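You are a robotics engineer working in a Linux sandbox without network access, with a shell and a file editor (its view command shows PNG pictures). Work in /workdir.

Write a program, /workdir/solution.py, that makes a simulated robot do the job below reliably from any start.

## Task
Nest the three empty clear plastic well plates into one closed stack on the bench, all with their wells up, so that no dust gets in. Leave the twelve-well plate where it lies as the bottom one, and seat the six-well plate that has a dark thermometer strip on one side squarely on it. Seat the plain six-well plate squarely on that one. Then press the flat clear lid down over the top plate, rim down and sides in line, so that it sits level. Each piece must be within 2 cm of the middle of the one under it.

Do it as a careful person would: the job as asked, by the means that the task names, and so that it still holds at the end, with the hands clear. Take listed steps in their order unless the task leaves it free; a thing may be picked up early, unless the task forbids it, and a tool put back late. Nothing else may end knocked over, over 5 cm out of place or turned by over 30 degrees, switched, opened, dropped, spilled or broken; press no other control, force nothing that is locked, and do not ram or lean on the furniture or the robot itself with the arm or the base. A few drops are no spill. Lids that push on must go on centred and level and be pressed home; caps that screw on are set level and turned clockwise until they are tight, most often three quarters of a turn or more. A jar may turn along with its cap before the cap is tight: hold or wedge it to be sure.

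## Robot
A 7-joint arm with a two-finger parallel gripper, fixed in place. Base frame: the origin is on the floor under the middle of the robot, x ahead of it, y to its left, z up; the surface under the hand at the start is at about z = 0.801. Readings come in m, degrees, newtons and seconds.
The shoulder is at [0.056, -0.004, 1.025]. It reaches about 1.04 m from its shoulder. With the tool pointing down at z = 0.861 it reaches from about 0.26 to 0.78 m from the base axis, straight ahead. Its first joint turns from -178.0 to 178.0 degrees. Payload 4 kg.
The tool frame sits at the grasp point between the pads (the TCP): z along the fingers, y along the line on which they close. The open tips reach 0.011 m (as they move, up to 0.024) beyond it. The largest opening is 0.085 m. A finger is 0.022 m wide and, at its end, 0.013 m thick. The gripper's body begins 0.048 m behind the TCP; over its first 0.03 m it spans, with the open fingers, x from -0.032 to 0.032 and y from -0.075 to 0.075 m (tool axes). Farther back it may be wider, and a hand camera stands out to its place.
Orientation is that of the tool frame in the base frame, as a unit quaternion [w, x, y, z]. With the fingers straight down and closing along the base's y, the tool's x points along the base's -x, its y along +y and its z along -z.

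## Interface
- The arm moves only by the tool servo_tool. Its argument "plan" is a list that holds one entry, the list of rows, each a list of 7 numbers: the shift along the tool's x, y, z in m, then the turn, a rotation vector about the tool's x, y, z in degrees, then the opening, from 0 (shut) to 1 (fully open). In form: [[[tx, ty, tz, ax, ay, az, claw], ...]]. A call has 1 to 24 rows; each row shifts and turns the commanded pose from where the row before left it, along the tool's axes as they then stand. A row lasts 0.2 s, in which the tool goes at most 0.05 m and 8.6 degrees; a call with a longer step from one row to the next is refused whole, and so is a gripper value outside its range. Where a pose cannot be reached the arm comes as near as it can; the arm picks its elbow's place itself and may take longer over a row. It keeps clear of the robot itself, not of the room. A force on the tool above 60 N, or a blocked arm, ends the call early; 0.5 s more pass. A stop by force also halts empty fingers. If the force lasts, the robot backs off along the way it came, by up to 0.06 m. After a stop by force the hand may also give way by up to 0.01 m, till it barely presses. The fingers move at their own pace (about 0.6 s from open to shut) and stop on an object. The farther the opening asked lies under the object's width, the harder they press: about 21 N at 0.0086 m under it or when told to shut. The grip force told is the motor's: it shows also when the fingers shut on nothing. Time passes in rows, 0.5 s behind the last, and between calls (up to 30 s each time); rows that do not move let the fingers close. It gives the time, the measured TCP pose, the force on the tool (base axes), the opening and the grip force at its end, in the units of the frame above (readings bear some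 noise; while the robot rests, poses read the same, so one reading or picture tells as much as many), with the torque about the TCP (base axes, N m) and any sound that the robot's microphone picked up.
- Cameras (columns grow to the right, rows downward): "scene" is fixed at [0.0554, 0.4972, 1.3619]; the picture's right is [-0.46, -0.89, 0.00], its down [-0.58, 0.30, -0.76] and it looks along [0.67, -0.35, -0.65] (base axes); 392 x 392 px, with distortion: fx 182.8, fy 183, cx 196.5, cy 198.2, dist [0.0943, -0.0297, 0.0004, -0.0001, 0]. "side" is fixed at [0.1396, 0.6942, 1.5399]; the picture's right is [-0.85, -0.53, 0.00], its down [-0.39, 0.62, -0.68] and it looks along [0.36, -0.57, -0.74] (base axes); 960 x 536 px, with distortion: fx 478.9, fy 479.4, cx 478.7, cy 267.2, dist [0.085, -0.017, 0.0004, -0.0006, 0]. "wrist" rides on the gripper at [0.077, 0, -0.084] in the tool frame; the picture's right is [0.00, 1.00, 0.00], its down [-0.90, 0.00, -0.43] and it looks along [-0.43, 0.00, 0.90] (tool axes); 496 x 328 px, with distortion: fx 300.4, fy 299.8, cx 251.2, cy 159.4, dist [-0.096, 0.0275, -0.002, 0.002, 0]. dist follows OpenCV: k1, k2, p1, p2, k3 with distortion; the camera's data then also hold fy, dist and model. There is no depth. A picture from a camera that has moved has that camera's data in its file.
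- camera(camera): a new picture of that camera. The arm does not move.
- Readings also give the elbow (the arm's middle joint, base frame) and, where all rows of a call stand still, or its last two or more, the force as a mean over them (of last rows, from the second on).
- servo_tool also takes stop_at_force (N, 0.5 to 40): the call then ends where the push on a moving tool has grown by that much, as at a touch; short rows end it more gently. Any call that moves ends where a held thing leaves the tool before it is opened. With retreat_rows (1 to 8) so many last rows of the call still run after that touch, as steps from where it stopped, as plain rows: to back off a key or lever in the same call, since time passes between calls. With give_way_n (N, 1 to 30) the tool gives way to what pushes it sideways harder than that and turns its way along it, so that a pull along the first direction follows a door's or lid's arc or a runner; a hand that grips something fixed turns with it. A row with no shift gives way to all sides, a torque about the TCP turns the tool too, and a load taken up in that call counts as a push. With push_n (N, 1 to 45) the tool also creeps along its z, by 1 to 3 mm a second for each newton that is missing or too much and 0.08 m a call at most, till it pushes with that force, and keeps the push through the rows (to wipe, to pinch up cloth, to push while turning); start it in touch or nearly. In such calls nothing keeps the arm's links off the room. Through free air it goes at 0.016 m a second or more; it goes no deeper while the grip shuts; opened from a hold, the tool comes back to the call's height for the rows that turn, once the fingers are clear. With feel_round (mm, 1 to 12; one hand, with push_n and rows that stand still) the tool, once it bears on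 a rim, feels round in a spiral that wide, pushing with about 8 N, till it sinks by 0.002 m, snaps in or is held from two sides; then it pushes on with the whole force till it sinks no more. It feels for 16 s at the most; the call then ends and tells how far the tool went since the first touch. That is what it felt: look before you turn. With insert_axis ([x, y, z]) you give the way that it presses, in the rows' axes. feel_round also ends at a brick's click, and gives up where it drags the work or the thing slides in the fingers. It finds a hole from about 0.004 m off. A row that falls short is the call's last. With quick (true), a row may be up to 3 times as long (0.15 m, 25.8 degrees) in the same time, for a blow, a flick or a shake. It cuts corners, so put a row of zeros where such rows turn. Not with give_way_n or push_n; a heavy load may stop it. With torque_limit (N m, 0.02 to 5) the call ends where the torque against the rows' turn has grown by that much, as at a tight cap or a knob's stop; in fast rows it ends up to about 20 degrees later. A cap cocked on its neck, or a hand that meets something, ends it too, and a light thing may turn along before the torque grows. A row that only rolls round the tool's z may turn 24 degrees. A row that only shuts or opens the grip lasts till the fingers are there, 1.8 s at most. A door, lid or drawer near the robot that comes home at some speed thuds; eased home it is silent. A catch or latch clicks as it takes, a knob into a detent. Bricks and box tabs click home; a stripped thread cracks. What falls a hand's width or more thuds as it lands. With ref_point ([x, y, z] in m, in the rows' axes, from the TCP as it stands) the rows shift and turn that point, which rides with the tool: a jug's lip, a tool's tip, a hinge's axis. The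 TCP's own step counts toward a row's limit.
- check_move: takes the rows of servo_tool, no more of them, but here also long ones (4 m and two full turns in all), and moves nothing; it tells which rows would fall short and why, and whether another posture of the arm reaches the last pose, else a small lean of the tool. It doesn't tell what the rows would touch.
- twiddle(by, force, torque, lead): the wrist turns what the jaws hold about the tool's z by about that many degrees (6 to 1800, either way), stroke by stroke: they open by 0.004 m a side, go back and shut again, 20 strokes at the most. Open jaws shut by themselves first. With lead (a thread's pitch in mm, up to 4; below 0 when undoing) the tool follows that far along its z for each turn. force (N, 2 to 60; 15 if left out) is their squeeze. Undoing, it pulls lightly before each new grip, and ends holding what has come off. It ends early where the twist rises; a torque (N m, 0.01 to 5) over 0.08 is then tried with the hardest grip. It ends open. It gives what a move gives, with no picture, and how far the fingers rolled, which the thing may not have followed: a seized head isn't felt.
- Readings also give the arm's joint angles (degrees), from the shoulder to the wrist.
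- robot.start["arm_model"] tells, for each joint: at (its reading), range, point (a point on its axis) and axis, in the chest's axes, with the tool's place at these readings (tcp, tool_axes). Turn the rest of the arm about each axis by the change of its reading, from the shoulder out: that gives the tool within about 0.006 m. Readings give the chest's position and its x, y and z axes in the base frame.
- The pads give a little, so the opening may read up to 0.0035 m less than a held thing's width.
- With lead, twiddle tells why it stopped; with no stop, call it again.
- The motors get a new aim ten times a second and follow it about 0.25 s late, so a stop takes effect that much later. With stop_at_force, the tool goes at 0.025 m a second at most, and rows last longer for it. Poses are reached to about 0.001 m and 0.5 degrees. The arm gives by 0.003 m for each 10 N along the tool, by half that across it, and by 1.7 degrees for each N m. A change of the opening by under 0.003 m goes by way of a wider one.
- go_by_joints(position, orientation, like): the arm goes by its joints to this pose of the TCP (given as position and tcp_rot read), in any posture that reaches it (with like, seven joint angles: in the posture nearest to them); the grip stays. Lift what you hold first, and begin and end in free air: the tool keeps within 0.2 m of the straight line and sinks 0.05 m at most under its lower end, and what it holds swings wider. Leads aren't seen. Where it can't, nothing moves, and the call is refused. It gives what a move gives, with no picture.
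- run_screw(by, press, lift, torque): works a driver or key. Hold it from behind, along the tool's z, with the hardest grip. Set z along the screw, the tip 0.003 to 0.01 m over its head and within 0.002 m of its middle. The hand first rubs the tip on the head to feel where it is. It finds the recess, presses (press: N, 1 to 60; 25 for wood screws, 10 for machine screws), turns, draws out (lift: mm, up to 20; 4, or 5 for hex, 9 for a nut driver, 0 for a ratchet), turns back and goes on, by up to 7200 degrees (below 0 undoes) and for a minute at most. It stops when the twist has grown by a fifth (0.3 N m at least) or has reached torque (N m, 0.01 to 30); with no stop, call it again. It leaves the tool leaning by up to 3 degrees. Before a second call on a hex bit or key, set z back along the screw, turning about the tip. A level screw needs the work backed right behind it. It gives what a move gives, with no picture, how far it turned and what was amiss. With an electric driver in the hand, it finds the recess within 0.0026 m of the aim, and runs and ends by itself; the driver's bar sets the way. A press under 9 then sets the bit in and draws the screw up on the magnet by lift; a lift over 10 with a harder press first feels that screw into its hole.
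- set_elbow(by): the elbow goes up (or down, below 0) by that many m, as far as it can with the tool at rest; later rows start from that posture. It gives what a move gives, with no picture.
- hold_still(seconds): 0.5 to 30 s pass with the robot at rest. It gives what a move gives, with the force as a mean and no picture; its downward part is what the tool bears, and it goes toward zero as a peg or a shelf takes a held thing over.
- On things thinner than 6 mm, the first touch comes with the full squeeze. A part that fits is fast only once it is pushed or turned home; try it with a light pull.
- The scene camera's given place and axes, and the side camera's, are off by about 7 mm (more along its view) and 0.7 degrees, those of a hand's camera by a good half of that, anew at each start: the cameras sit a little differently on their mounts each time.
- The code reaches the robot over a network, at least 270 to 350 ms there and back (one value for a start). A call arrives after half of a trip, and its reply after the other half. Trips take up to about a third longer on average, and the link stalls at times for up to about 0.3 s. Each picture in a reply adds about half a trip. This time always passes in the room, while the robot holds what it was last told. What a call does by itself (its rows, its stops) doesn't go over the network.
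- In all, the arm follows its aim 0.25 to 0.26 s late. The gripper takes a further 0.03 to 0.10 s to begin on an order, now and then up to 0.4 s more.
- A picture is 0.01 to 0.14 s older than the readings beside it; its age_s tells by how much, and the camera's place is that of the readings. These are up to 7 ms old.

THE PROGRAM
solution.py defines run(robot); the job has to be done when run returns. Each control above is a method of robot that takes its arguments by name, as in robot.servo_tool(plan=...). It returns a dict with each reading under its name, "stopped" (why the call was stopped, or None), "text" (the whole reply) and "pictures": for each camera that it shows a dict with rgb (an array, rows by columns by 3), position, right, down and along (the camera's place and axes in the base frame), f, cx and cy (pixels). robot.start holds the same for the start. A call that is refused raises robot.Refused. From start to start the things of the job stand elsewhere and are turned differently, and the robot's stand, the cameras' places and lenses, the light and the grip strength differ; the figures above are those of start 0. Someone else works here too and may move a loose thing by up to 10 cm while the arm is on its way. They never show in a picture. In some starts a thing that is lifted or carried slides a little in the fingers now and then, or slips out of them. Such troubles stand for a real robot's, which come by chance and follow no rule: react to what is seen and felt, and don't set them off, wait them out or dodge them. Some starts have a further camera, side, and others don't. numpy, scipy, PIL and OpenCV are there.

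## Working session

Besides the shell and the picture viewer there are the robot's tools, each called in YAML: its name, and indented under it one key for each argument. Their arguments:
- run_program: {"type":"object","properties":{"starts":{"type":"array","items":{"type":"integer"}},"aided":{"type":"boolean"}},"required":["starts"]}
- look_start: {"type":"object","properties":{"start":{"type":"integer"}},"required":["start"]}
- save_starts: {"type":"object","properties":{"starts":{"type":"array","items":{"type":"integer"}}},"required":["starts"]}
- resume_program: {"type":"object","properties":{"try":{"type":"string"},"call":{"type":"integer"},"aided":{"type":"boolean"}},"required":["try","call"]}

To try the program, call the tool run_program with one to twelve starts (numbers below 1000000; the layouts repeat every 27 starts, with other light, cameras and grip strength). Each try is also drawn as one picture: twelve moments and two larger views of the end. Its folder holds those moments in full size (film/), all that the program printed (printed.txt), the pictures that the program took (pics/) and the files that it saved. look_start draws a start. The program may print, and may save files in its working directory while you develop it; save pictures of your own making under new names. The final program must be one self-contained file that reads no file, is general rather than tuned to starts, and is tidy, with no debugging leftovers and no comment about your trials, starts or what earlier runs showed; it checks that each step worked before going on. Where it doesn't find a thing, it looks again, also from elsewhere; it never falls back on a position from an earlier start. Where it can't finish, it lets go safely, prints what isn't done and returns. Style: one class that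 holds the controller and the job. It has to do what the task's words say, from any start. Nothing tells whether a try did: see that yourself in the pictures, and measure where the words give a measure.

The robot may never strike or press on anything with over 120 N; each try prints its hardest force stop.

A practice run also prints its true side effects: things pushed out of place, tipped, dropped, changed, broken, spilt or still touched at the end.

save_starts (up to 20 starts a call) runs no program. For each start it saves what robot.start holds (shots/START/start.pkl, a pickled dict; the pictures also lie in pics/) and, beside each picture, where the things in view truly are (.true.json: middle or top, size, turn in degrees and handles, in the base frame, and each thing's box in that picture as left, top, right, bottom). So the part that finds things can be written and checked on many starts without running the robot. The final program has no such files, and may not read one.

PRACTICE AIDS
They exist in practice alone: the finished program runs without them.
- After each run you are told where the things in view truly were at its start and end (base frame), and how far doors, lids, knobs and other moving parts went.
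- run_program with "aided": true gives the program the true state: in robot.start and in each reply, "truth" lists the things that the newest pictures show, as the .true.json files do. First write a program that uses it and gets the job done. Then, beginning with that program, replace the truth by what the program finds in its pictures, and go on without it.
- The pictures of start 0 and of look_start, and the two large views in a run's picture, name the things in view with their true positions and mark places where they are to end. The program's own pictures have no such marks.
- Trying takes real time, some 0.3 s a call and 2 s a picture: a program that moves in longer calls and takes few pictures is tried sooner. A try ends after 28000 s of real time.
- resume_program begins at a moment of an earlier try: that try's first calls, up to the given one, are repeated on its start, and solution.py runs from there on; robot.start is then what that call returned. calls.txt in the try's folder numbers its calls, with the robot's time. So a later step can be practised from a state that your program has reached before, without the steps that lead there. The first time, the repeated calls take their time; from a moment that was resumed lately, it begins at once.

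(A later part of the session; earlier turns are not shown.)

run_program:
  starts: [47,120,121,122,125,126,127,129,130,131,133,134]
  aided: true

```text
start 47: the program ran to its end; ended at 339 s after 160 calls; force stops 0; side effects: none; picture: runs/057_start47/film.png
truly, at the start (base frame, m): six-well plate with thermometer strip middle [0.61, -0.064, 0.811], turned 3.0 degrees; twelve-well plate middle [0.364, -0.055, 0.81], turned -74.0 degrees; six-well plate middle [0.628, -0.347, 0.811], turned -83.0 degrees; well plate lid middle [0.411, -0.655, 0.805], turned -176.0 degrees; apply button middle [0.628, -0.139, 0.834], slid to -0.0 (shut 0.0, open 0.004); feed button middle [0.628, -0.177, 0.834], slid to -0.0 (shut 0.0, open 0.004); print head lever middle [0.8, 0.092, 0.994], turned to -0.0 degrees (shut 0.0, open 85.0); reset button middle [0.628, -0.214, 0.834], slid to -0.0 (shut 0.0, open 0.004); printer cover middle [0.823, -0.087, 1.012], turned to -0.0 degrees (shut 0.0, open 165.0); labeller power switch middle [0.628, -0.251, 0.839], turned to 60.0 degrees (shut 0.0, open 60.0); ribbon take-up knob middle [0.873, 0.062, 1.053], turned to 0.0 degrees (shut 0.0, open 360.0); ribbon supply knob middle [0.875, -0.031, 1.054], turned to 0.0 degrees (shut 0.0, open 360.0); print head middle [0.876, 0.083, 0.961], slid to -0.0 (shut 0.0, open 0.01); liner rewind knob middle [0.875, -0.079, 0.916], turned to 0.0 degrees (shut 0.0, open 360.0)
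truly, at the end (base frame, m): six-well plate with thermometer strip middle [0.365, -0.054, 0.828], turned 106.0 degrees; twelve-well plate middle [0.365, -0.054, 0.81], turned -74.0 degrees; six-well plate middle [0.365, -0.054, 0.846], turned -74.0 degrees; well plate lid middle [0.364, -0.053, 0.854], turned -74.0 degrees; apply button middle [0.628, -0.139, 0.834], slid to -0.0 (shut 0.0, open 0.004); feed button middle [0.628, -0.177, 0.834], slid to -0.0 (shut 0.0, open 0.004); reset button middle [0.628, -0.214, 0.834], slid to -0.0 (shut 0.0, open 0.004); labeller power switch middle [0.628, -0.251, 0.839], turned to 60.0 degrees (shut 0.0, open 60.0); printer cover middle [0.823, -0.087, 1.012], turned to -0.0 degrees (shut 0.0, open 165.0); print head lever middle [0.8, 0.092, 0.994], turned to -0.0 degrees (shut 0.0, open 85.0); ribbon supply knob middle [0.875, -0.031, 1.054], turned to 0.0 degrees (shut 0.0, open 360.0); liner rewind knob middle [0.875, -0.079, 0.916], turned to 0.0 degrees (shut 0.0, open 360.0); ribbon take-up knob middle [0.873, 0.062, 1.053], turned to 0.0 degrees (shut 0.0, open 360.0); label reel middle [0.89, -0.142, 1.012], turned -90.0 degrees; print head middle [0.876, 0.083, 0.961], slid to -0.0 (shut 0.0, open 0.01)
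truly, parts that move: apply button slides from 0 (shut) to 4 (open) mm: -0 at the start, -0 to -0 on the way, -0 at the end; feed button slides from 0 (shut) to 4 (open) mm: -0 at the start, -0 to -0 on the way, -0 at the end; print head lever turns from 0 (shut) to 85 (open) degrees: -0 at the start, -0 to -0 on the way, -0 at the end; reset button slides from 0 (shut) to 4 (open) mm: -0 at the start, -0 to -0 on the way, -0 at the end; printer cover turns from 0 (shut) to 165 (open) degrees: -0 at the start, -0 to -0 on the way, -0 at the end; labeller power switch turns from 0 (shut) to 60 (open) degrees: 60 at the start, 60 to 60 on the way, 60 at the end; ribbon take-up knob turns from 0 (shut) to 360 (open) degrees: 0 at the start, 0 to 0 on the way, 0 at the end; ribbon supply knob turns from 0 (shut) to 360 (open) degrees: 0 at the start, 0 to 0 on the way, 0 at the end
The stack is closed.

start 120: the program ran to its end; ended at 274 s after 145 calls; force stops 0; side effects: none; picture: runs/057_start120/film.png
truly, at the start (base frame, m): six-well plate with thermometer strip middle [0.295, 0.455, 0.81], turned 36.0 degrees; twelve-well plate middle [0.319, 0.161, 0.81], turned -119.0 degrees; six-well plate middle [0.589, 0.13, 0.81], turned -35.0 degrees; well plate lid middle [0.476, -0.008, 0.805], turned 28.0 degrees; feed button middle [0.533, 0.284, 0.834], slid to -0.0 (shut 0.0, open 0.004); apply button middle [0.507, 0.311, 0.834], slid to -0.0 (shut 0.0, open 0.004); reset button middle [0.56, 0.258, 0.834], slid to -0.0 (shut 0.0, open 0.004); labeller power switch middle [0.586, 0.231, 0.839], turned to 60.0 degrees (shut 0.0, open 60.0); printer cover middle [0.608, 0.485, 1.012], turned to -0.0 degrees (shut 0.0, open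 165.0); label reel middle [0.694, 0.494, 1.012], turned -45.0 degrees; ribbon supply knob middle [0.605, 0.562, 1.054], turned to 0.0 degrees (shut 0.0, open 360.0); liner rewind knob middle [0.639, 0.528, 0.916], turned to 0.0 degrees (shut 0.0, open 360.0); print head lever middle [0.465, 0.595, 0.994], turned to -0.0 degrees (shut 0.0, open 85.0); ribbon take-up knob middle [0.538, 0.626, 1.053], turned to 0.0 degrees (shut 0.0, open 360.0); print head middle [0.525, 0.643, 0.961], slid to -0.0 (shut 0.0, open 0.01)
truly, at the end (base frame, m): six-well plate with thermometer strip middle [0.314, 0.158, 0.828], turned -119.0 degrees; twelve-well plate middle [0.315, 0.158, 0.81], turned -119.0 degrees; six-well plate middle [0.314, 0.158, 0.846], turned -119.0 degrees; well plate lid middle [0.314, 0.158, 0.854], turned 61.0 degrees; apply button middle [0.507, 0.311, 0.834], slid to -0.0 (shut 0.0, open 0.004); feed button middle [0.533, 0.284, 0.834], slid to -0.0 (shut 0.0, open 0.004); reset button middle [0.56, 0.258, 0.834], slid to -0.0 (shut 0.0, open 0.004); labeller power switch middle [0.586, 0.231, 0.839], turned to 60.0 degrees (shut 0.0, open 60.0); printer cover middle [0.608, 0.485, 1.012], turned to -0.0 degrees (shut 0.0, open 165.0); print head lever middle [0.465, 0.595, 0.994], turned to -0.0 degrees (shut 0.0, open 85.0); liner rewind knob middle [0.639, 0.528, 0.916], turned to 0.0 degrees (shut 0.0, open 360.0); ribbon supply knob middle [0.605, 0.562, 1.054], turned to 0.0 degrees (shut 0.0, open 360.0); label reel middle [0.694, 0.494, 1.012], turned -45.0 degrees; ribbon take-up knob middle [0.538, 0.626, 1.053], turned to 0.0 degrees (shut 0.0, open 360.0); print head middle [0.525, 0.643, 0.961], slid to -0.0 (shut 0.0, open 0.01)
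truly, parts that move: feed button slides from 0 (shut) to 4 (open) mm: -0 at the start, -0 to -0 on the way, -0 at the end; apply button slides from 0 (shut) to 4 (open) mm: -0 at the start, -0 to -0 on the way, -0 at the end; reset button slides from 0 (shut) to 4 (open) mm: -0 at the start, -0 to -0 on the way, -0 at the end; labeller power switch turns from 0 (shut) to 60 (open) degrees: 60 at the start, 60 to 60 on the way, 60 at the end; printer cover turns from 0 (shut) to 165 (open) degrees: -0 at the start, -0 to -0 on the way, -0 at the end; ribbon supply knob turns from 0 (shut) to 360 (open) degrees: 0 at the start, 0 to 0 on the way, 0 at the end; liner rewind knob turns from 0 (shut) to 360 (open) degrees: 0 at the start, 0 to 0 on the way, 0 at the end; print head lever turns from 0 (shut) to 85 (open) degrees: -0 at the start, -0 to -0 on the way, -0 at the end
The stack is closed.

start 121: the program ran to its end; ended at 323 s after 156 calls; force stops 0; side effects: none; picture: runs/057_start121/film.png
truly, at the start (base frame, m): six-well plate with thermometer strip middle [0.364, 0.513, 0.81], turned -167.0 degrees; twelve-well plate middle [0.274, 0.246, 0.81], turned -122.0 degrees; six-well plate middle [0.677, 0.192, 0.811], turned -113.0 degrees; well plate lid middle [0.706, -0.092, 0.805], turned -92.0 degrees
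truly, at the end (base frame, m): six-well plate with thermometer strip middle [0.27, 0.248, 0.828], turned 58.0 degrees; twelve-well plate middle [0.27, 0.248, 0.81], turned -122.0 degrees; six-well plate middle [0.27, 0.248, 0.846], turned 58.0 degrees; well plate lid middle [0.269, 0.248, 0.854], turned -122.0 degrees; apply button middle [0.542, 0.346, 0.834], slid to -0.0 (shut 0.0, open 0.004); feed button middle [0.569, 0.319, 0.834], slid to -0.0 (shut 0.0, open 0.004); reset button middle [0.595, 0.293, 0.834], slid to -0.0 (shut 0.0, open 0.004); labeller power switch middle [0.622, 0.267, 0.839], turned to 60.0 degrees (shut 0.0, open 60.0); print head lever middle [0.5, 0.631, 0.994], turned to -0.0 degrees (shut 0.0, open 85.0); printer cover middle [0.644, 0.52, 1.012], turned to -0.0 degrees (shut 0.0, open 165.0); ribbon supply knob middle [0.641, 0.597, 1.054], turned to 0.0 degrees (shut 0.0, open 360.0); ribbon take-up knob middle [0.573, 0.661, 1.053], turned to 0.0 degrees (shut 0.0, open 360.0); print head middle [0.561, 0.678, 0.961], slid to -0.0 (shut 0.0, open 0.01); liner rewind knob middle [0.675, 0.563, 0.916], turned to 0.0 degrees (shut 0.0, open 360.0); label reel middle [0.73, 0.529, 1.012], turned -45.0 degrees; pinch roller lever middle [0.526, 0.73, 0.886], turned to 0.0 degrees (shut 0.0, open 50.0)
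truly, parts that move: apply button slides from 0 (shut) to 4 (open) mm: -0 at the start, -0 to -0 on the way, -0 at the end; feed button slides from 0 (shut) to 4 (open) mm: -0 at the start, -0 to -0 on the way, -0 at the end; reset button slides from 0 (shut) to 4 (open) mm: -0 at the start, -0 to -0 on the way, -0 at the end; labeller power switch turns from 0 (shut) to 60 (open) degrees: 60 at the start, 60 to 60 on the way, 60 at the end; print head lever turns from 0 (shut) to 85 (open) degrees: -0 at the start, -0 to -0 on the way, -0 at the end; printer cover turns from 0 (shut) to 165 (open) degrees: -0 at the start, -0 to -0 on the way, -0 at the end; wing screw turns from 0 (shut) to 180 (open) degrees: 0 at the start, 0 to 0 on the way, 0 at the end; print head slides from 0 (shut) to 10 (open) mm: -0 at the start, -0 to -0 on the way, -0 at the end
The stack is closed.

start 122: the program ran to its end; ended at 336 s after 154 calls; force stops 0; side effects: none; picture: runs/057_start122/film.png
truly, at the start (base frame, m): six-well plate with thermometer strip middle [0.434, 0.467, 0.81], turned 114.0 degrees; twelve-well plate middle [0.319, 0.349, 0.81], turned 62.0 degrees; six-well plate middle [0.674, 0.186, 0.81], turned 90.0 degrees; well plate lid middle [0.814, -0.105, 0.805], turned -115.0 degrees; apply button middle [0.578, 0.381, 0.834], slid to -0.0 (shut 0.0, open 0.004); feed button middle [0.604, 0.355, 0.834], slid to -0.0 (shut 0.0, open 0.004); reset button middle [0.631, 0.328, 0.834], slid to -0.0 (shut 0.0, open 0.004)
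truly, at the end (base frame, m): six-well plate with thermometer strip middle [0.318, 0.349, 0.828], turned -118.0 degrees; twelve-well plate middle [0.318, 0.349, 0.81], turned 62.0 degrees; six-well plate middle [0.318, 0.349, 0.846], turned -118.0 degrees; well plate lid middle [0.317, 0.349, 0.854], turned 62.0 degrees; apply button middle [0.578, 0.381, 0.834], slid to -0.0 (shut 0.0, open 0.004); feed button middle [0.604, 0.355, 0.834], slid to -0.0 (shut 0.0, open 0.004); reset button middle [0.631, 0.328, 0.834], slid to -0.0 (shut 0.0, open 0.004); labeller power switch middle [0.657, 0.302, 0.839], turned to 60.0 degrees (shut 0.0, open 60.0); printer cover middle [0.679, 0.556, 1.012], turned to -0.0 degrees (shut 0.0, open 165.0); ribbon take-up knob middle [0.608, 0.697, 1.053], turned to 0.0 degrees (shut 0.0, open 360.0); ribbon supply knob middle [0.676, 0.632, 1.054], turned to 0.0 degrees (shut 0.0, open 360.0)
truly, parts that move: apply button slides from 0 (shut) to 4 (open) mm: -0 at the start, -0 to -0 on the way, -0 at the end; feed button slides from 0 (shut) to 4 (open) mm: -0 at the start, -0 to -0 on the way, -0 at the end; reset button slides from 0 (shut) to 4 (open) mm: -0 at the start, -0 to -0 on the way, -0 at the end; labeller power switch turns from 0 (shut) to 60 (open) degrees: 60 at the start, 60 to 60 on the way, 60 at the end; printer cover turns from 0 (shut) to 165 (open) degrees: -0 at the start, -0 to -0 on the way, -0 at the end; ribbon take-up knob turns from 0 (shut) to 360 (open) degrees: 0 at the start, 0 to 0 on the way, 0 at the end; liner rewind knob turns from 0 (shut) to 360 (open) degrees: 0 at the start, 0 to 0 on the way, 0 at the end; ribbon supply knob turns from 0 (shut) to 360 (open) degrees: 0 at the start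, 0 to 0 on the way, 0 at the end
The stack is closed.

start 125: the program ran to its end; ended at 291 s after 158 calls; force stops 0; side effects: none; picture: runs/057_start125/film.png
truly, at the start (base frame, m): six-well plate with thermometer strip middle [0.51, 0.388, 0.811], turned 7.0 degrees; twelve-well plate middle [0.435, 0.178, 0.81], turned -60.0 degrees; six-well plate middle [0.713, 0.12, 0.81], turned -16.0 degrees; well plate lid middle [0.619, -0.007, 0.805], turned 173.0 degrees; print head lever middle [0.535, 0.595, 0.994], turned to -0.0 degrees (shut 0.0, open 85.0); apply button middle [0.578, 0.311, 0.834], slid to -0.0 (shut 0.0, open 0.004); feed button middle [0.604, 0.284, 0.834], slid to -0.0 (shut 0.0, open 0.004); ribbon take-up knob middle [0.608, 0.626, 1.053], turned to 0.0 degrees (shut 0.0, open 360.0); printer cover middle [0.679, 0.485, 1.012], turned to -0.0 degrees (shut 0.0, open 165.0); print head middle [0.596, 0.643, 0.961], slid to -0.0 (shut 0.0, open 0.01); reset button middle [0.631, 0.258, 0.834], slid to -0.0 (shut 0.0, open 0.004); ribbon supply knob middle [0.676, 0.562, 1.054], turned to 0.0 degrees (shut 0.0, open 360.0)
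truly, at the end (base frame, m): six-well plate with thermometer strip middle [0.436, 0.18, 0.828], turned -60.0 degrees; twelve-well plate middle [0.436, 0.18, 0.81], turned -60.0 degrees; six-well plate middle [0.436, 0.18, 0.846], turned -60.0 degrees; well plate lid middle [0.435, 0.18, 0.854], turned 120.0 degrees; apply button middle [0.578, 0.311, 0.834], slid to -0.0 (shut 0.0, open 0.004); feed button middle [0.604, 0.284, 0.834], slid to -0.0 (shut 0.0, open 0.004); reset button middle [0.631, 0.258, 0.834], slid to -0.0 (shut 0.0, open 0.004); labeller power switch middle [0.657, 0.231, 0.839], turned to 60.0 degrees (shut 0.0, open 60.0); printer cover middle [0.679, 0.485, 1.012], turned to -0.0 degrees (shut 0.0, open 165.0); print head lever middle [0.535, 0.595, 0.994], turned to -0.0 degrees (shut 0.0, open 85.0); liner rewind knob middle [0.71, 0.528, 0.916], turned to 0.0 degrees (shut 0.0, open 360.0); ribbon supply knob middle [0.676, 0.562, 1.054], turned to 0.0 degrees (shut 0.0, open 360.0); label reel middle [0.765, 0.494, 1.012], turned -45.0 degrees
truly, parts that move: print head lever turns from 0 (shut) to 85 (open) degrees: -0 at the start, -0 to -0 on the way, -0 at the end; apply button slides from 0 (shut) to 4 (open) mm: -0 at the start, -0 to -0 on the way, -0 at the end; feed button slides from 0 (shut) to 4 (open) mm: -0 at the start, -0 to -0 on the way, -0 at the end; ribbon take-up knob turns from 0 (shut) to 360 (open) degrees: 0 at the start, 0 to 0 on the way, 0 at the end; printer cover turns from 0 (shut) to 165 (open) degrees: -0 at the start, -0 to -0 on the way, -0 at the end; print head slides from 0 (shut) to 10 (open) mm: -0 at the start, -0 to -0 on the way, -0 at the end; reset button slides from 0 (shut) to 4 (open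) mm: -0 at the start, -0 to -0 on the way, -0 at the end; ribbon supply knob turns from 0 (shut) to 360 (open) degrees: 0 at the start, 0 to 0 on the way, 0 at the end
The stack is closed.

start 126: the program ran to its end; ended at 348 s after 175 calls; force stops 0; side effects: none; picture: runs/057_start126/film.png
truly, at the start (base frame, m): six-well plate with thermometer strip middle [0.461, 0.403, 0.81], turned -106.0 degrees; twelve-well plate middle [0.483, 0.104, 0.81], turned 138.0 degrees; six-well plate middle [0.629, 0.156, 0.81], turned 33.0 degrees; well plate lid middle [0.686, -0.053, 0.805], turned 168.0 degrees; labeller power switch middle [0.621, 0.267, 0.839], turned to 60.0 degrees (shut 0.0, open 60.0); reset button middle [0.595, 0.293, 0.834], slid to -0.0 (shut 0.0, open 0.004); feed button middle [0.569, 0.319, 0.834], slid to -0.0 (shut 0.0, open 0.004); apply button middle [0.542, 0.346, 0.834], slid to -0.0 (shut 0.0, open 0.004)
truly, at the end (base frame, m): six-well plate with thermometer strip middle [0.493, 0.105, 0.828], turned -42.0 degrees; twelve-well plate middle [0.493, 0.105, 0.81], turned 138.0 degrees; six-well plate middle [0.493, 0.105, 0.846], turned 138.0 degrees; well plate lid middle [0.494, 0.105, 0.854], turned 138.0 degrees; labeller power switch middle [0.621, 0.267, 0.839], turned to 60.0 degrees (shut 0.0, open 60.0); reset button middle [0.595, 0.293, 0.834], slid to -0.0 (shut 0.0, open 0.004); feed button middle [0.569, 0.319, 0.834], slid to -0.0 (shut 0.0, open 0.004); apply button middle [0.542, 0.346, 0.834], slid to -0.0 (shut 0.0, open 0.004); printer cover middle [0.644, 0.521, 1.012], turned to -0.0 degrees (shut 0.0, open 165.0)
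truly, parts that move: labeller power switch turns from 0 (shut) to 60 (open) degrees: 60 at the start, 60 to 60 on the way, 60 at the end; reset button slides from 0 (shut) to 4 (open) mm: -0 at the start, -0 to -0 on the way, -0 at the end; feed button slides from 0 (shut) to 4 (open) mm: -0 at the start, -0 to -0 on the way, -0 at the end; apply button slides from 0 (shut) to 4 (open) mm: -0 at the start, -0 to -0 on the way, -0 at the end; print head lever turns from 0 (shut) to 85 (open) degrees: -0 at the start, -0 to -0 on the way, -0 at the end; printer cover turns from 0 (shut) to 165 (open) degrees: -0 at the start, -0 to -0 on the way, -0 at the end; read button slides from 0 (shut) to 4 (open) mm: -0 at the start, -0 to -0 on the way, -0 at the end; liner rewind knob turns from 0 (shut) to 360 (open) degrees: 0 at the start, 0 to 0 on the way, 0 at the end
Trying again: the move was stopped: stopped in row 17: the held thing left the tool; the commanded pose is now the measured one.
The stack is closed.

start 127: the program ran to its end; ended at 332 s after 162 calls; force stops 0; side effects: none; picture: runs/057_start127/film.png
truly, at the start (base frame, m): six-well plate with thermometer strip middle [0.494, 0.418, 0.81], turned -21.0 degrees; twelve-well plate middle [0.53, 0.115, 0.81], turned -40.0 degrees; six-well plate middle [0.688, 0.154, 0.811], turned 52.0 degrees; well plate lid middle [0.669, -0.08, 0.805], turned -135.0 degrees; feed button middle [0.604, 0.284, 0.834], slid to -0.0 (shut 0.0, open 0.004); apply button middle [0.578, 0.311, 0.834], slid to -0.0 (shut 0.0, open 0.004); reset button middle [0.631, 0.258, 0.834], slid to -0.0 (shut 0.0, open 0.004); labeller power switch middle [0.657, 0.231, 0.839], turned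 to 60.0 degrees (shut 0.0, open 60.0); printer cover middle [0.679, 0.485, 1.012], turned to -0.0 degrees (shut 0.0, open 165.0)
truly, at the end (base frame, m): six-well plate with thermometer strip middle [0.535, 0.116, 0.828], turned -41.0 degrees; twelve-well plate middle [0.535, 0.116, 0.81], turned -41.0 degrees; six-well plate middle [0.536, 0.116, 0.846], turned 139.0 degrees; well plate lid middle [0.536, 0.116, 0.854], turned -41.0 degrees; labeller power switch middle [0.657, 0.231, 0.839], turned to 60.0 degrees (shut 0.0, open 60.0); reset button middle [0.631, 0.258, 0.834], slid to -0.0 (shut 0.0, open 0.004); feed button middle [0.604, 0.284, 0.834], slid to -0.0 (shut 0.0, open 0.004); apply button middle [0.578, 0.311, 0.834], slid to -0.0 (shut 0.0, open 0.004); printer cover middle [0.679, 0.485, 1.012], turned to -0.0 degrees (shut 0.0, open 165.0)
truly, parts that move: feed button slides from 0 (shut) to 4 (open) mm: -0 at the start, -0 to -0 on the way, -0 at the end; apply button slides from 0 (shut) to 4 (open) mm: -0 at the start, -0 to -0 on the way, -0 at the end; reset button slides from 0 (shut) to 4 (open) mm: -0 at the start, -0 to -0 on the way, -0 at the end; labeller power switch turns from 0 (shut) to 60 (open) degrees: 60 at the start, 60 to 60 on the way, 60 at the end; printer cover turns from 0 (shut) to 165 (open) degrees: -0 at the start, -0 to -0 on the way, -0 at the end; print head lever turns from 0 (shut) to 85 (open) degrees: -0 at the start, -0 to -0 on the way, -0 at the end; liner rewind knob turns from 0 (shut) to 360 (open) degrees: 0 at the start, 0 to 0 on the way, 0 at the end; read button slides from 0 (shut) to 4 (open) mm: -0 at the start, -0 to -0 on the way, -0 at the end
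Trying again: the hand met something on its way.
The stack is closed.

start 129: the program ran to its end; ended at 377 s after 192 calls; force stops 0; side effects: none; picture: runs/057_start129/film.png
truly, at the start (base frame, m): six-well plate with thermometer strip middle [0.49, 0.481, 0.81], turned -104.0 degrees; twelve-well plate middle [0.417, 0.143, 0.81], turned 52.0 degrees; six-well plate middle [0.757, 0.155, 0.81], turned -36.0 degrees; well plate lid middle [0.762, -0.118, 0.805], turned 143.0 degrees
truly, at the end (base frame, m): six-well plate with thermometer strip middle [0.417, 0.148, 0.828], turned -128.0 degrees; twelve-well plate middle [0.417, 0.148, 0.81], turned 52.0 degrees; six-well plate middle [0.417, 0.148, 0.846], turned -128.0 degrees; well plate lid middle [0.416, 0.148, 0.854], turned 52.0 degrees; feed button middle [0.639, 0.32, 0.834], slid to -0.0 (shut 0.0, open 0.004); apply button middle [0.613, 0.346, 0.834], slid to -0.0 (shut 0.0, open 0.004); reset button middle [0.666, 0.293, 0.834], slid to -0.0 (shut 0.0, open 0.004); labeller power switch middle [0.692, 0.267, 0.839], turned to 60.0 degrees (shut 0.0, open 60.0); printer cover middle [0.714, 0.521, 1.012], turned to -0.0 degrees (shut 0.0, open 165.0)
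truly, parts that move: apply button slides from 0 (shut) to 4 (open) mm: -0 at the start, -0 to -0 on the way, -0 at the end; feed button slides from 0 (shut) to 4 (open) mm: -0 at the start, -0 to -0 on the way, -0 at the end; reset button slides from 0 (shut) to 4 (open) mm: -0 at the start, -0 to -0 on the way, -0 at the end; print head lever turns from 0 (shut) to 85 (open) degrees: -0 at the start, -0 to -0 on the way, -0 at the end; labeller power switch turns from 0 (shut) to 60 (open) degrees: 60 at the start, 60 to 60 on the way, 60 at the end; printer cover turns from 0 (shut) to 165 (open) degrees: -0 at the start, -0 to -0 on the way, -0 at the end; read button slides from 0 (shut) to 4 (open) mm: -0 at the start, -0 to -0 on the way, -0 at the end; shaker power switch turns from 0 (shut) to 60 (open) degrees: -0 at the start, -0 to -0 on the way, -0 at the end
The stack is closed.

start 130: the program ran to its end; ended at 322 s after 168 calls; force stops 0; side effects: none; picture: runs/057_start130/film.png
truly, at the start (base frame, m): six-well plate with thermometer strip middle [0.423, 0.364, 0.81], turned -81.0 degrees; twelve-well plate middle [0.59, 0.087, 0.81], turned -169.0 degrees; six-well plate middle [0.711, 0.176, 0.81], turned -40.0 degrees; well plate lid middle [0.745, -0.114, 0.805], turned 49.0 degrees
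truly, at the end (base frame, m): six-well plate with thermometer strip middle [0.593, 0.076, 0.828], turned -171.0 degrees; twelve-well plate middle [0.593, 0.076, 0.81], turned -171.0 degrees; six-well plate middle [0.593, 0.076, 0.846], turned -171.0 degrees; well plate lid middle [0.594, 0.075, 0.854], turned -171.0 degrees; labeller power switch middle [0.621, 0.267, 0.839], turned to 60.0 degrees (shut 0.0, open 60.0); reset button middle [0.595, 0.293, 0.834], slid to -0.0 (shut 0.0, open 0.004); feed button middle [0.569, 0.319, 0.834], slid to -0.0 (shut 0.0, open 0.004); apply button middle [0.542, 0.346, 0.834], slid to -0.0 (shut 0.0, open 0.004)
truly, parts that move: apply button slides from 0 (shut) to 4 (open) mm: -0 at the start, -0 to -0 on the way, -0 at the end; feed button slides from 0 (shut) to 4 (open) mm: -0 at the start, -0 to -0 on the way, -0 at the end; reset button slides from 0 (shut) to 4 (open) mm: -0 at the start, -0 to -0 on the way, -0 at the end; labeller power switch turns from 0 (shut) to 60 (open) degrees: 60 at the start, 60 to 60 on the way, 60 at the end; print head lever turns from 0 (shut) to 85 (open) degrees: -0 at the start, -0 to -0 on the way, -0 at the end; printer cover turns from 0 (shut) to 165 (open) degrees: -0 at the start, -0 to -0 on the way, -0 at the end; read button slides from 0 (shut) to 4 (open) mm: -0 at the start, -0 to -0 on the way, -0 at the end; shaker power switch turns from 0 (shut) to 60 (open) degrees: -0 at the start, -0 to -0 on the way, -0 at the end
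Trying again: the plain six-well plate is not seated.
The stack is closed.

start 131: the program ran to its end; ended at 283 s after 147 calls; force stops 0; side effects: none; picture: runs/057_start131/film.png
truly, at the start (base frame, m): six-well plate with thermometer strip middle [0.375, 0.453, 0.81], turned 112.0 degrees; twelve-well plate middle [0.358, 0.151, 0.81], turned 116.0 degrees; six-well plate middle [0.667, 0.13, 0.81], turned 128.0 degrees; well plate lid middle [0.713, -0.208, 0.805], turned -113.0 degrees; print head lever middle [0.465, 0.595, 0.994], turned to -0.0 degrees (shut 0.0, open 85.0); apply button middle [0.507, 0.311, 0.834], slid to -0.0 (shut 0.0, open 0.004); feed button middle [0.533, 0.284, 0.834], slid to -0.0 (shut 0.0, open 0.004); printer cover middle [0.608, 0.485, 1.012], turned to -0.0 degrees (shut 0.0, open 165.0); reset button middle [0.56, 0.258, 0.834], slid to -0.0 (shut 0.0, open 0.004); ribbon take-up knob middle [0.538, 0.626, 1.053], turned to 0.0 degrees (shut 0.0, open 360.0); ribbon supply knob middle [0.605, 0.562, 1.054], turned to 0.0 degrees (shut 0.0, open 360.0); labeller power switch middle [0.586, 0.231, 0.839], turned to 60.0 degrees (shut 0.0, open 60.0); liner rewind knob middle [0.639, 0.528, 0.916], turned to 0.0 degrees (shut 0.0, open 360.0); pinch roller lever middle [0.491, 0.695, 0.886], turned to 0.0 degrees (shut 0.0, open 50.0); label reel middle [0.694, 0.494, 1.012], turned -45.0 degrees
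truly, at the end (base frame, m): six-well plate with thermometer strip middle [0.357, 0.146, 0.828], turned 116.0 degrees; twelve-well plate middle [0.357, 0.146, 0.81], turned 116.0 degrees; six-well plate middle [0.357, 0.146, 0.846], turned 116.0 degrees; well plate lid middle [0.356, 0.145, 0.854], turned -64.0 degrees; feed button middle [0.533, 0.284, 0.834], slid to -0.0 (shut 0.0, open 0.004); reset button middle [0.56, 0.258, 0.834], slid to -0.0 (shut 0.0, open 0.004); labeller power switch middle [0.586, 0.231, 0.839], turned to 60.0 degrees (shut 0.0, open 60.0); apply button middle [0.507, 0.311, 0.834], slid to -0.0 (shut 0.0, open 0.004); printer cover middle [0.608, 0.485, 1.012], turned to -0.0 degrees (shut 0.0, open 165.0); label reel middle [0.694, 0.494, 1.012], turned -45.0 degrees; liner rewind knob middle [0.639, 0.528, 0.916], turned to 0.0 degrees (shut 0.0, open 360.0); ribbon supply knob middle [0.605, 0.562, 1.054], turned to 0.0 degrees (shut 0.0, open 360.0); print head lever middle [0.465, 0.595, 0.994], turned to -0.0 degrees (shut 0.0, open 85.0); ribbon take-up knob middle [0.538, 0.626, 1.053], turned to 0.0 degrees (shut 0.0, open 360.0)
truly, parts that move: print head lever turns from 0 (shut) to 85 (open) degrees: -0 at the start, -0 to -0 on the way, -0 at the end; apply button slides from 0 (shut) to 4 (open) mm: -0 at the start, -0 to -0 on the way, -0 at the end; feed button slides from 0 (shut) to 4 (open) mm: -0 at the start, -0 to -0 on the way, -0 at the end; printer cover turns from 0 (shut) to 165 (open) degrees: -0 at the start, -0 to -0 on the way, -0 at the end; reset button slides from 0 (shut) to 4 (open) mm: -0 at the start, -0 to -0 on the way, -0 at the end; ribbon take-up knob turns from 0 (shut) to 360 (open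) degrees: 0 at the start, 0 to 0 on the way, 0 at the end; ribbon supply knob turns from 0 (shut) to 360 (open) degrees: 0 at the start, 0 to 0 on the way, 0 at the end; labeller power switch turns from 0 (shut) to 60 (open) degrees: 60 at the start, 60 to 60 on the way, 60 at the end
The stack is closed.

start 133: the program ran to its end; ended at 343 s after 181 calls; force stops 0; side effects: none; picture: runs/057_start133/film.png
truly, at the start (base frame, m): six-well plate with thermometer strip middle [0.41, 0.397, 0.81], turned -25.0 degrees; twelve-well plate middle [0.382, 0.151, 0.81], turned -58.0 degrees; six-well plate middle [0.667, 0.159, 0.81], turned 41.0 degrees; well plate lid middle [0.672, -0.166, 0.805], turned -151.0 degrees; apply button middle [0.542, 0.346, 0.834], slid to -0.0 (shut 0.0, open 0.004); feed button middle [0.569, 0.319, 0.834], slid to -0.0 (shut 0.0, open 0.004); print head lever middle [0.5, 0.631, 0.994], turned to -0.0 degrees (shut 0.0, open 85.0); reset button middle [0.595, 0.293, 0.834], slid to -0.0 (shut 0.0, open 0.004); printer cover middle [0.644, 0.52, 1.012], turned to -0.0 degrees (shut 0.0, open 165.0); labeller power switch middle [0.622, 0.267, 0.839], turned to 60.0 degrees (shut 0.0, open 60.0); ribbon supply knob middle [0.641, 0.597, 1.054], turned to 0.0 degrees (shut 0.0, open 360.0); ribbon take-up knob middle [0.573, 0.661, 1.053], turned to 0.0 degrees (shut 0.0, open 360.0); print head middle [0.561, 0.678, 0.961], slid to -0.0 (shut 0.0, open 0.01); liner rewind knob middle [0.675, 0.563, 0.916], turned to 0.0 degrees (shut 0.0, open 360.0); label reel middle [0.73, 0.529, 1.012], turned -45.0 degrees
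truly, at the end (base frame, m): six-well plate with thermometer strip middle [0.379, 0.155, 0.828], turned -59.0 degrees; twelve-well plate middle [0.379, 0.155, 0.81], turned -59.0 degrees; six-well plate middle [0.379, 0.155, 0.846], turned 121.0 degrees; well plate lid middle [0.378, 0.156, 0.854], turned -59.0 degrees; feed button middle [0.569, 0.319, 0.834], slid to -0.0 (shut 0.0, open 0.004); reset button middle [0.595, 0.293, 0.834], slid to -0.0 (shut 0.0, open 0.004); apply button middle [0.542, 0.346, 0.834], slid to -0.0 (shut 0.0, open 0.004); labeller power switch middle [0.622, 0.267, 0.839], turned to 60.0 degrees (shut 0.0, open 60.0); printer cover middle [0.644, 0.52, 1.012], turned to -0.0 degrees (shut 0.0, open 165.0); liner rewind knob middle [0.675, 0.563, 0.916], turned to 0.0 degrees (shut 0.0, open 360.0); label reel middle [0.73, 0.529, 1.012], turned -45.0 degrees; print head lever middle [0.5, 0.631, 0.994], turned to -0.0 degrees (shut 0.0, open 85.0); ribbon supply knob middle [0.641, 0.597, 1.054], turned to 0.0 degrees (shut 0.0, open 360.0)
truly, parts that move: apply button slides from 0 (shut) to 4 (open) mm: -0 at the start, -0 to -0 on the way, -0 at the end; feed button slides from 0 (shut) to 4 (open) mm: -0 at the start, -0 to -0 on the way, -0 at the end; print head lever turns from 0 (shut) to 85 (open) degrees: -0 at the start, -0 to -0 on the way, -0 at the end; reset button slides from 0 (shut) to 4 (open) mm: -0 at the start, -0 to -0 on the way, -0 at the end; printer cover turns from 0 (shut) to 165 (open) degrees: -0 at the start, -0 to -0 on the way, -0 at the end; labeller power switch turns from 0 (shut) to 60 (open) degrees: 60 at the start, 60 to 60 on the way, 60 at the end; ribbon supply knob turns from 0 (shut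) to 360 (open) degrees: 0 at the start, 0 to 0 on the way, 0 at the end; ribbon take-up knob turns from 0 (shut) to 360 (open) degrees: 0 at the start, 0 to 0 on the way, 0 at the end
Trying again: the move was stopped: stopped in row 1: the held thing left the tool; the commanded pose is now the measured one.
Trying again: the move was stopped: stopped in row 8: the held thing left the tool; the commanded pose is now the measured one.
The stack is closed.

start 134: the program ran to its end; ended at 333 s after 180 calls; force stops 0; side effects: none; picture: runs/057_start134/film.png
truly, at the start (base frame, m): six-well plate with thermometer strip middle [0.493, 0.421, 0.81], turned 10.0 degrees; twelve-well plate middle [0.525, 0.009, 0.81], turned 60.0 degrees; six-well plate middle [0.66, 0.123, 0.81], turned -24.0 degrees; well plate lid middle [0.697, -0.083, 0.805], turned -4.0 degrees; apply button middle [0.578, 0.311, 0.834], slid to -0.0 (shut 0.0, open 0.004); feed button middle [0.604, 0.284, 0.834], slid to -0.0 (shut 0.0, open 0.004); reset button middle [0.631, 0.258, 0.834], slid to -0.0 (shut 0.0, open 0.004); labeller power switch middle [0.657, 0.231, 0.839], turned to 60.0 degrees (shut 0.0, open 60.0); printer cover middle [0.679, 0.485, 1.012], turned to -0.0 degrees (shut 0.0, open 165.0); print head lever middle [0.535, 0.595, 0.994], turned to -0.0 degrees (shut 0.0, open 85.0)
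truly, at the end (base frame, m): six-well plate with thermometer strip middle [0.543, 0.004, 0.828], turned -121.0 degrees; twelve-well plate middle [0.543, 0.004, 0.81], turned 59.0 degrees; six-well plate middle [0.543, 0.004, 0.846], turned -121.0 degrees; well plate lid middle [0.543, 0.005, 0.854], turned -121.0 degrees; labeller power switch middle [0.657, 0.231, 0.839], turned to 60.0 degrees (shut 0.0, open 60.0); reset button middle [0.631, 0.258, 0.834], slid to -0.0 (shut 0.0, open 0.004); feed button middle [0.604, 0.284, 0.834], slid to -0.0 (shut 0.0, open 0.004); apply button middle [0.578, 0.311, 0.834], slid to -0.0 (shut 0.0, open 0.004)
truly, parts that move: apply button slides from 0 (shut) to 4 (open) mm: -0 at the start, -0 to -0 on the way, -0 at the end; feed button slides from 0 (shut) to 4 (open) mm: -0 at the start, -0 to -0 on the way, -0 at the end; reset button slides from 0 (shut) to 4 (open) mm: -0 at the start, -0 to -0 on the way, -0 at the end; labeller power switch turns from 0 (shut) to 60 (open) degrees: 60 at the start, 60 to 60 on the way, 60 at the end; printer cover turns from 0 (shut) to 165 (open) degrees: -0 at the start, -0 to -0 on the way, -0 at the end; print head lever turns from 0 (shut) to 85 (open) degrees: -0 at the start, -0 to -0 on the way, -0 at the end; liner rewind knob turns from 0 (shut) to 360 (open) degrees: 0 at the start, 0 to 0 on the way, 0 at the end; ribbon supply knob turns from 0 (shut) to 360 (open) degrees: 0 at the start, 0 to 0 on the way, 0 at the end
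Trying again: the finger did not go down beside the lid.
Trying again: the lid stuck in the jaws.
Trying again: the lid stuck in the jaws.
The stack is closed.
```

```bash
cd /workdir; ls; wc -l src/*; cat dev/final.sh; cat dev/mk.sh; cat runs/057_start134/log.txt | cut -c1-220 | head -150
```

```text
__pycache__
dev
pics
runs
shots
solution.py
src
src_bak1
src_bak2
src_bak3
src_bak4
src_bak5
start0
v
   91 src/a_geometry.py
  354 src/b_vision.py
  154 src/c_motion.py
  188 src/d_find.py
  131 src/e_plates.py
  141 src/f_lid.py
   46 src/g_job.py
 1105 total
#!/bin/bash
cd /workdir; python - <<'P'
import glob,re
text=''.join(open(f).read() for f in sorted(glob.glob('src/[a-h]_*.py')))
text=''.join(l for l in text.splitlines(True) if not l.rstrip().endswith('#D'))
open('solution.py','w').write(text.rstrip('\n')+'\n\n\ndef run(robot):\n    Stacker(robot).work()\n')
P
python -m py_compile solution.py; wc solution.py; python -m pyflakes solution.py 2>/dev/null; awk 'length>125' solution.py | wc -l; grep -n "print(" solution.py
#!/bin/bash
# mk.sh driver.py [snapshot]
cd /workdir; cat src/[a-h]_*.py dev/dbg.py > solution.py
[ -n "$2" ] && { echo "STATE='$(base64 -w0 $2)'" >> solution.py; python -c "import pickle;print('call',pickle.load(open('$2','rb'))['call'])"; }
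cat dev/$1 >> solution.py; python -m py_compile solution.py
   inspect twelve 0.71 [522.2   7.9 800.   60.5] t0
   cal [ 1.37 -2.6  -5.55] [-0.51  0.33  0.46] [0.8 0.6 0.6 0.7]
   inspect strip 0.92 [493.3 420.8 800.   10.2] t0
   strip [0.15 0.15] [0.3 0.3]
   strip [0.15 0.15] [0.3 0.3]
   strip [0.38 0.05] [4.3 1.1]
   strip [0.38 0.05] [4.3 1.1]
   pinch 30.10
   grasp 0.82 [ -1.03  -0.18 -29.84   0.36  -0.13   0.08]
   inspect twelve 0.64 [526.2   9.7 800.   60.2] t0
   grasp 0.67 [ -0.05  -0.17 -29.79   0.25  -0.27   0.12]
   77 press    [-5.4 -3.4  0.2 -0.   0.2 -0.3] F [ 0.2 -0.8  4.4] M [0.06 0.06 0.03] w 12.6 
   misfit 0.49 0.72 [ 0.2   0.07  0.07  0.39 -0.07  0.05]
== stacked strip 85.7
   inspect plain 0.81 [660.2 122.6 800.  155.9] t0
   inspect plain 0.77 [660.1 122.6 800.  156. ] t0
   pinch 31.60
   grasp 0.85 [  0.3   -0.21 -31.49   0.3    0.05   0.13]
   inspect strip 0.56 [527.6   9.4 818.   60.1] t0
   grasp 0.71 [  0.41  -0.17 -31.41   0.28   0.01   0.13]
  142 press    [ 4.8  5.4  1.4  0.3 -0.4 -0.1] F [-0.1 -0.2  4.5] M [ 0.13 -0.25 -0.05] w 12.2 
   inspect strip 0.48 [529.1   2.7 818.   60. ] t0
   grasp 0.69 [  0.68  -0.18 -31.46   0.14  -0.58   0.12]
  162 press    [-4.6 -4.7  0.5  0.  -0.1 -0.1] F [ 0.3 -1.1  4. ] M [ 0.05 -0.06 -0.04] w 12.2 
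   misfit 0.37 0.71 [-0.06 -0.    0.16  0.28 -0.05  0.02]
== stacked plain 170.5
   inspect lid 0.88 [697.9 -83.  800.  175.9] t0
Trying again: the finger did not go down beside the lid.
   at 196.4 [695.7 -78.3 826.6  -4. ] 0.0855
      TRUE strip [531   5 828] -120.0 t0 [0.818, 0.838] plain [531   5 846] -120.0 t0 [0.836, 0.857] lid [671  -9 805] 1.0 t0 [0.8, 0.81]
   inspect lid 0.87 [668.9  -8.4 800.    0.8] t0
   inspect lid 0.74 [671.8  -8.8 800.    0.7] t0
   tips 2.1 2.2 F 11.6 w 85.8
   inspect plain 0.56 [531.6   5.2 836.   59.9] t0
   grasp 0.81 [  1.47  -0.03 -15.76   0.02  -0.07  -0.1 ]
  248 on       [-1.4 -0.8  0.3 -0.4 -0.1  0. ] F [ 0.1 -0.4  0.3] M [-0.05  0.02 -0.  ] w 85.8 
Trying again: the lid stuck in the jaws.
   at 253.5 [ 518.8   11.2  871.8 -120.4] 0.0858
      TRUE strip [535   5 828] -121.0 t0 [0.818, 0.838] plain [535   5 846] -121.0 t0 [0.836, 0.857] lid [519  10 861] -121.0 t2 [0.854, 0.868]
   inspect plain 0.69 [535.8   4.7 836.   59.4] t0
   grasp 0.85 [  1.31   0.07 -15.63   0.28   1.42  -0.05]
  268 on       [-1.2 -0.9  0.2 -0.1  0.2 -0.2] F [0.7 0.8 1.6] M [-0.    0.02  0.01] w 85.8 
Trying again: the lid stuck in the jaws.
   at 273.7 [ 524.7    9.8  870.  -120.5] 0.0855
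      TRUE strip [540   4 828] -121.0 t0 [0.818, 0.838] plain [540   4 846] -121.0 t0 [0.836, 0.857] lid [524   9 860] -121.0 t8 [0.846, 0.874]
   inspect plain 0.65 [540.9   3.8 836.   58.9] t0
   proud 9.6 
   inspect plain 0.66 [540.7   4.  836.   58.9] t0
   inspect plain 0.60 [542.6   3.8 836.   59.1] t0
   proud 2.0 
   proud 1.7 
      TRUE lid [543   5 854] -121.0 t0 [0.849, 0.859] plain [543   4 846] -121.0 t0 [0.836, 0.857]
== stacked lid 328.6
The stack is closed.
      TRUE twelve [543   4 810] 59.0 t0 [0.8, 0.82] strip [543   4 828] -121.0 t0 [0.818, 0.838] plain [543   4 846] -121.0 t0 [0.836, 0.857] lid [543   5 854] -121.0 t0 [0.849, 0.859]
```

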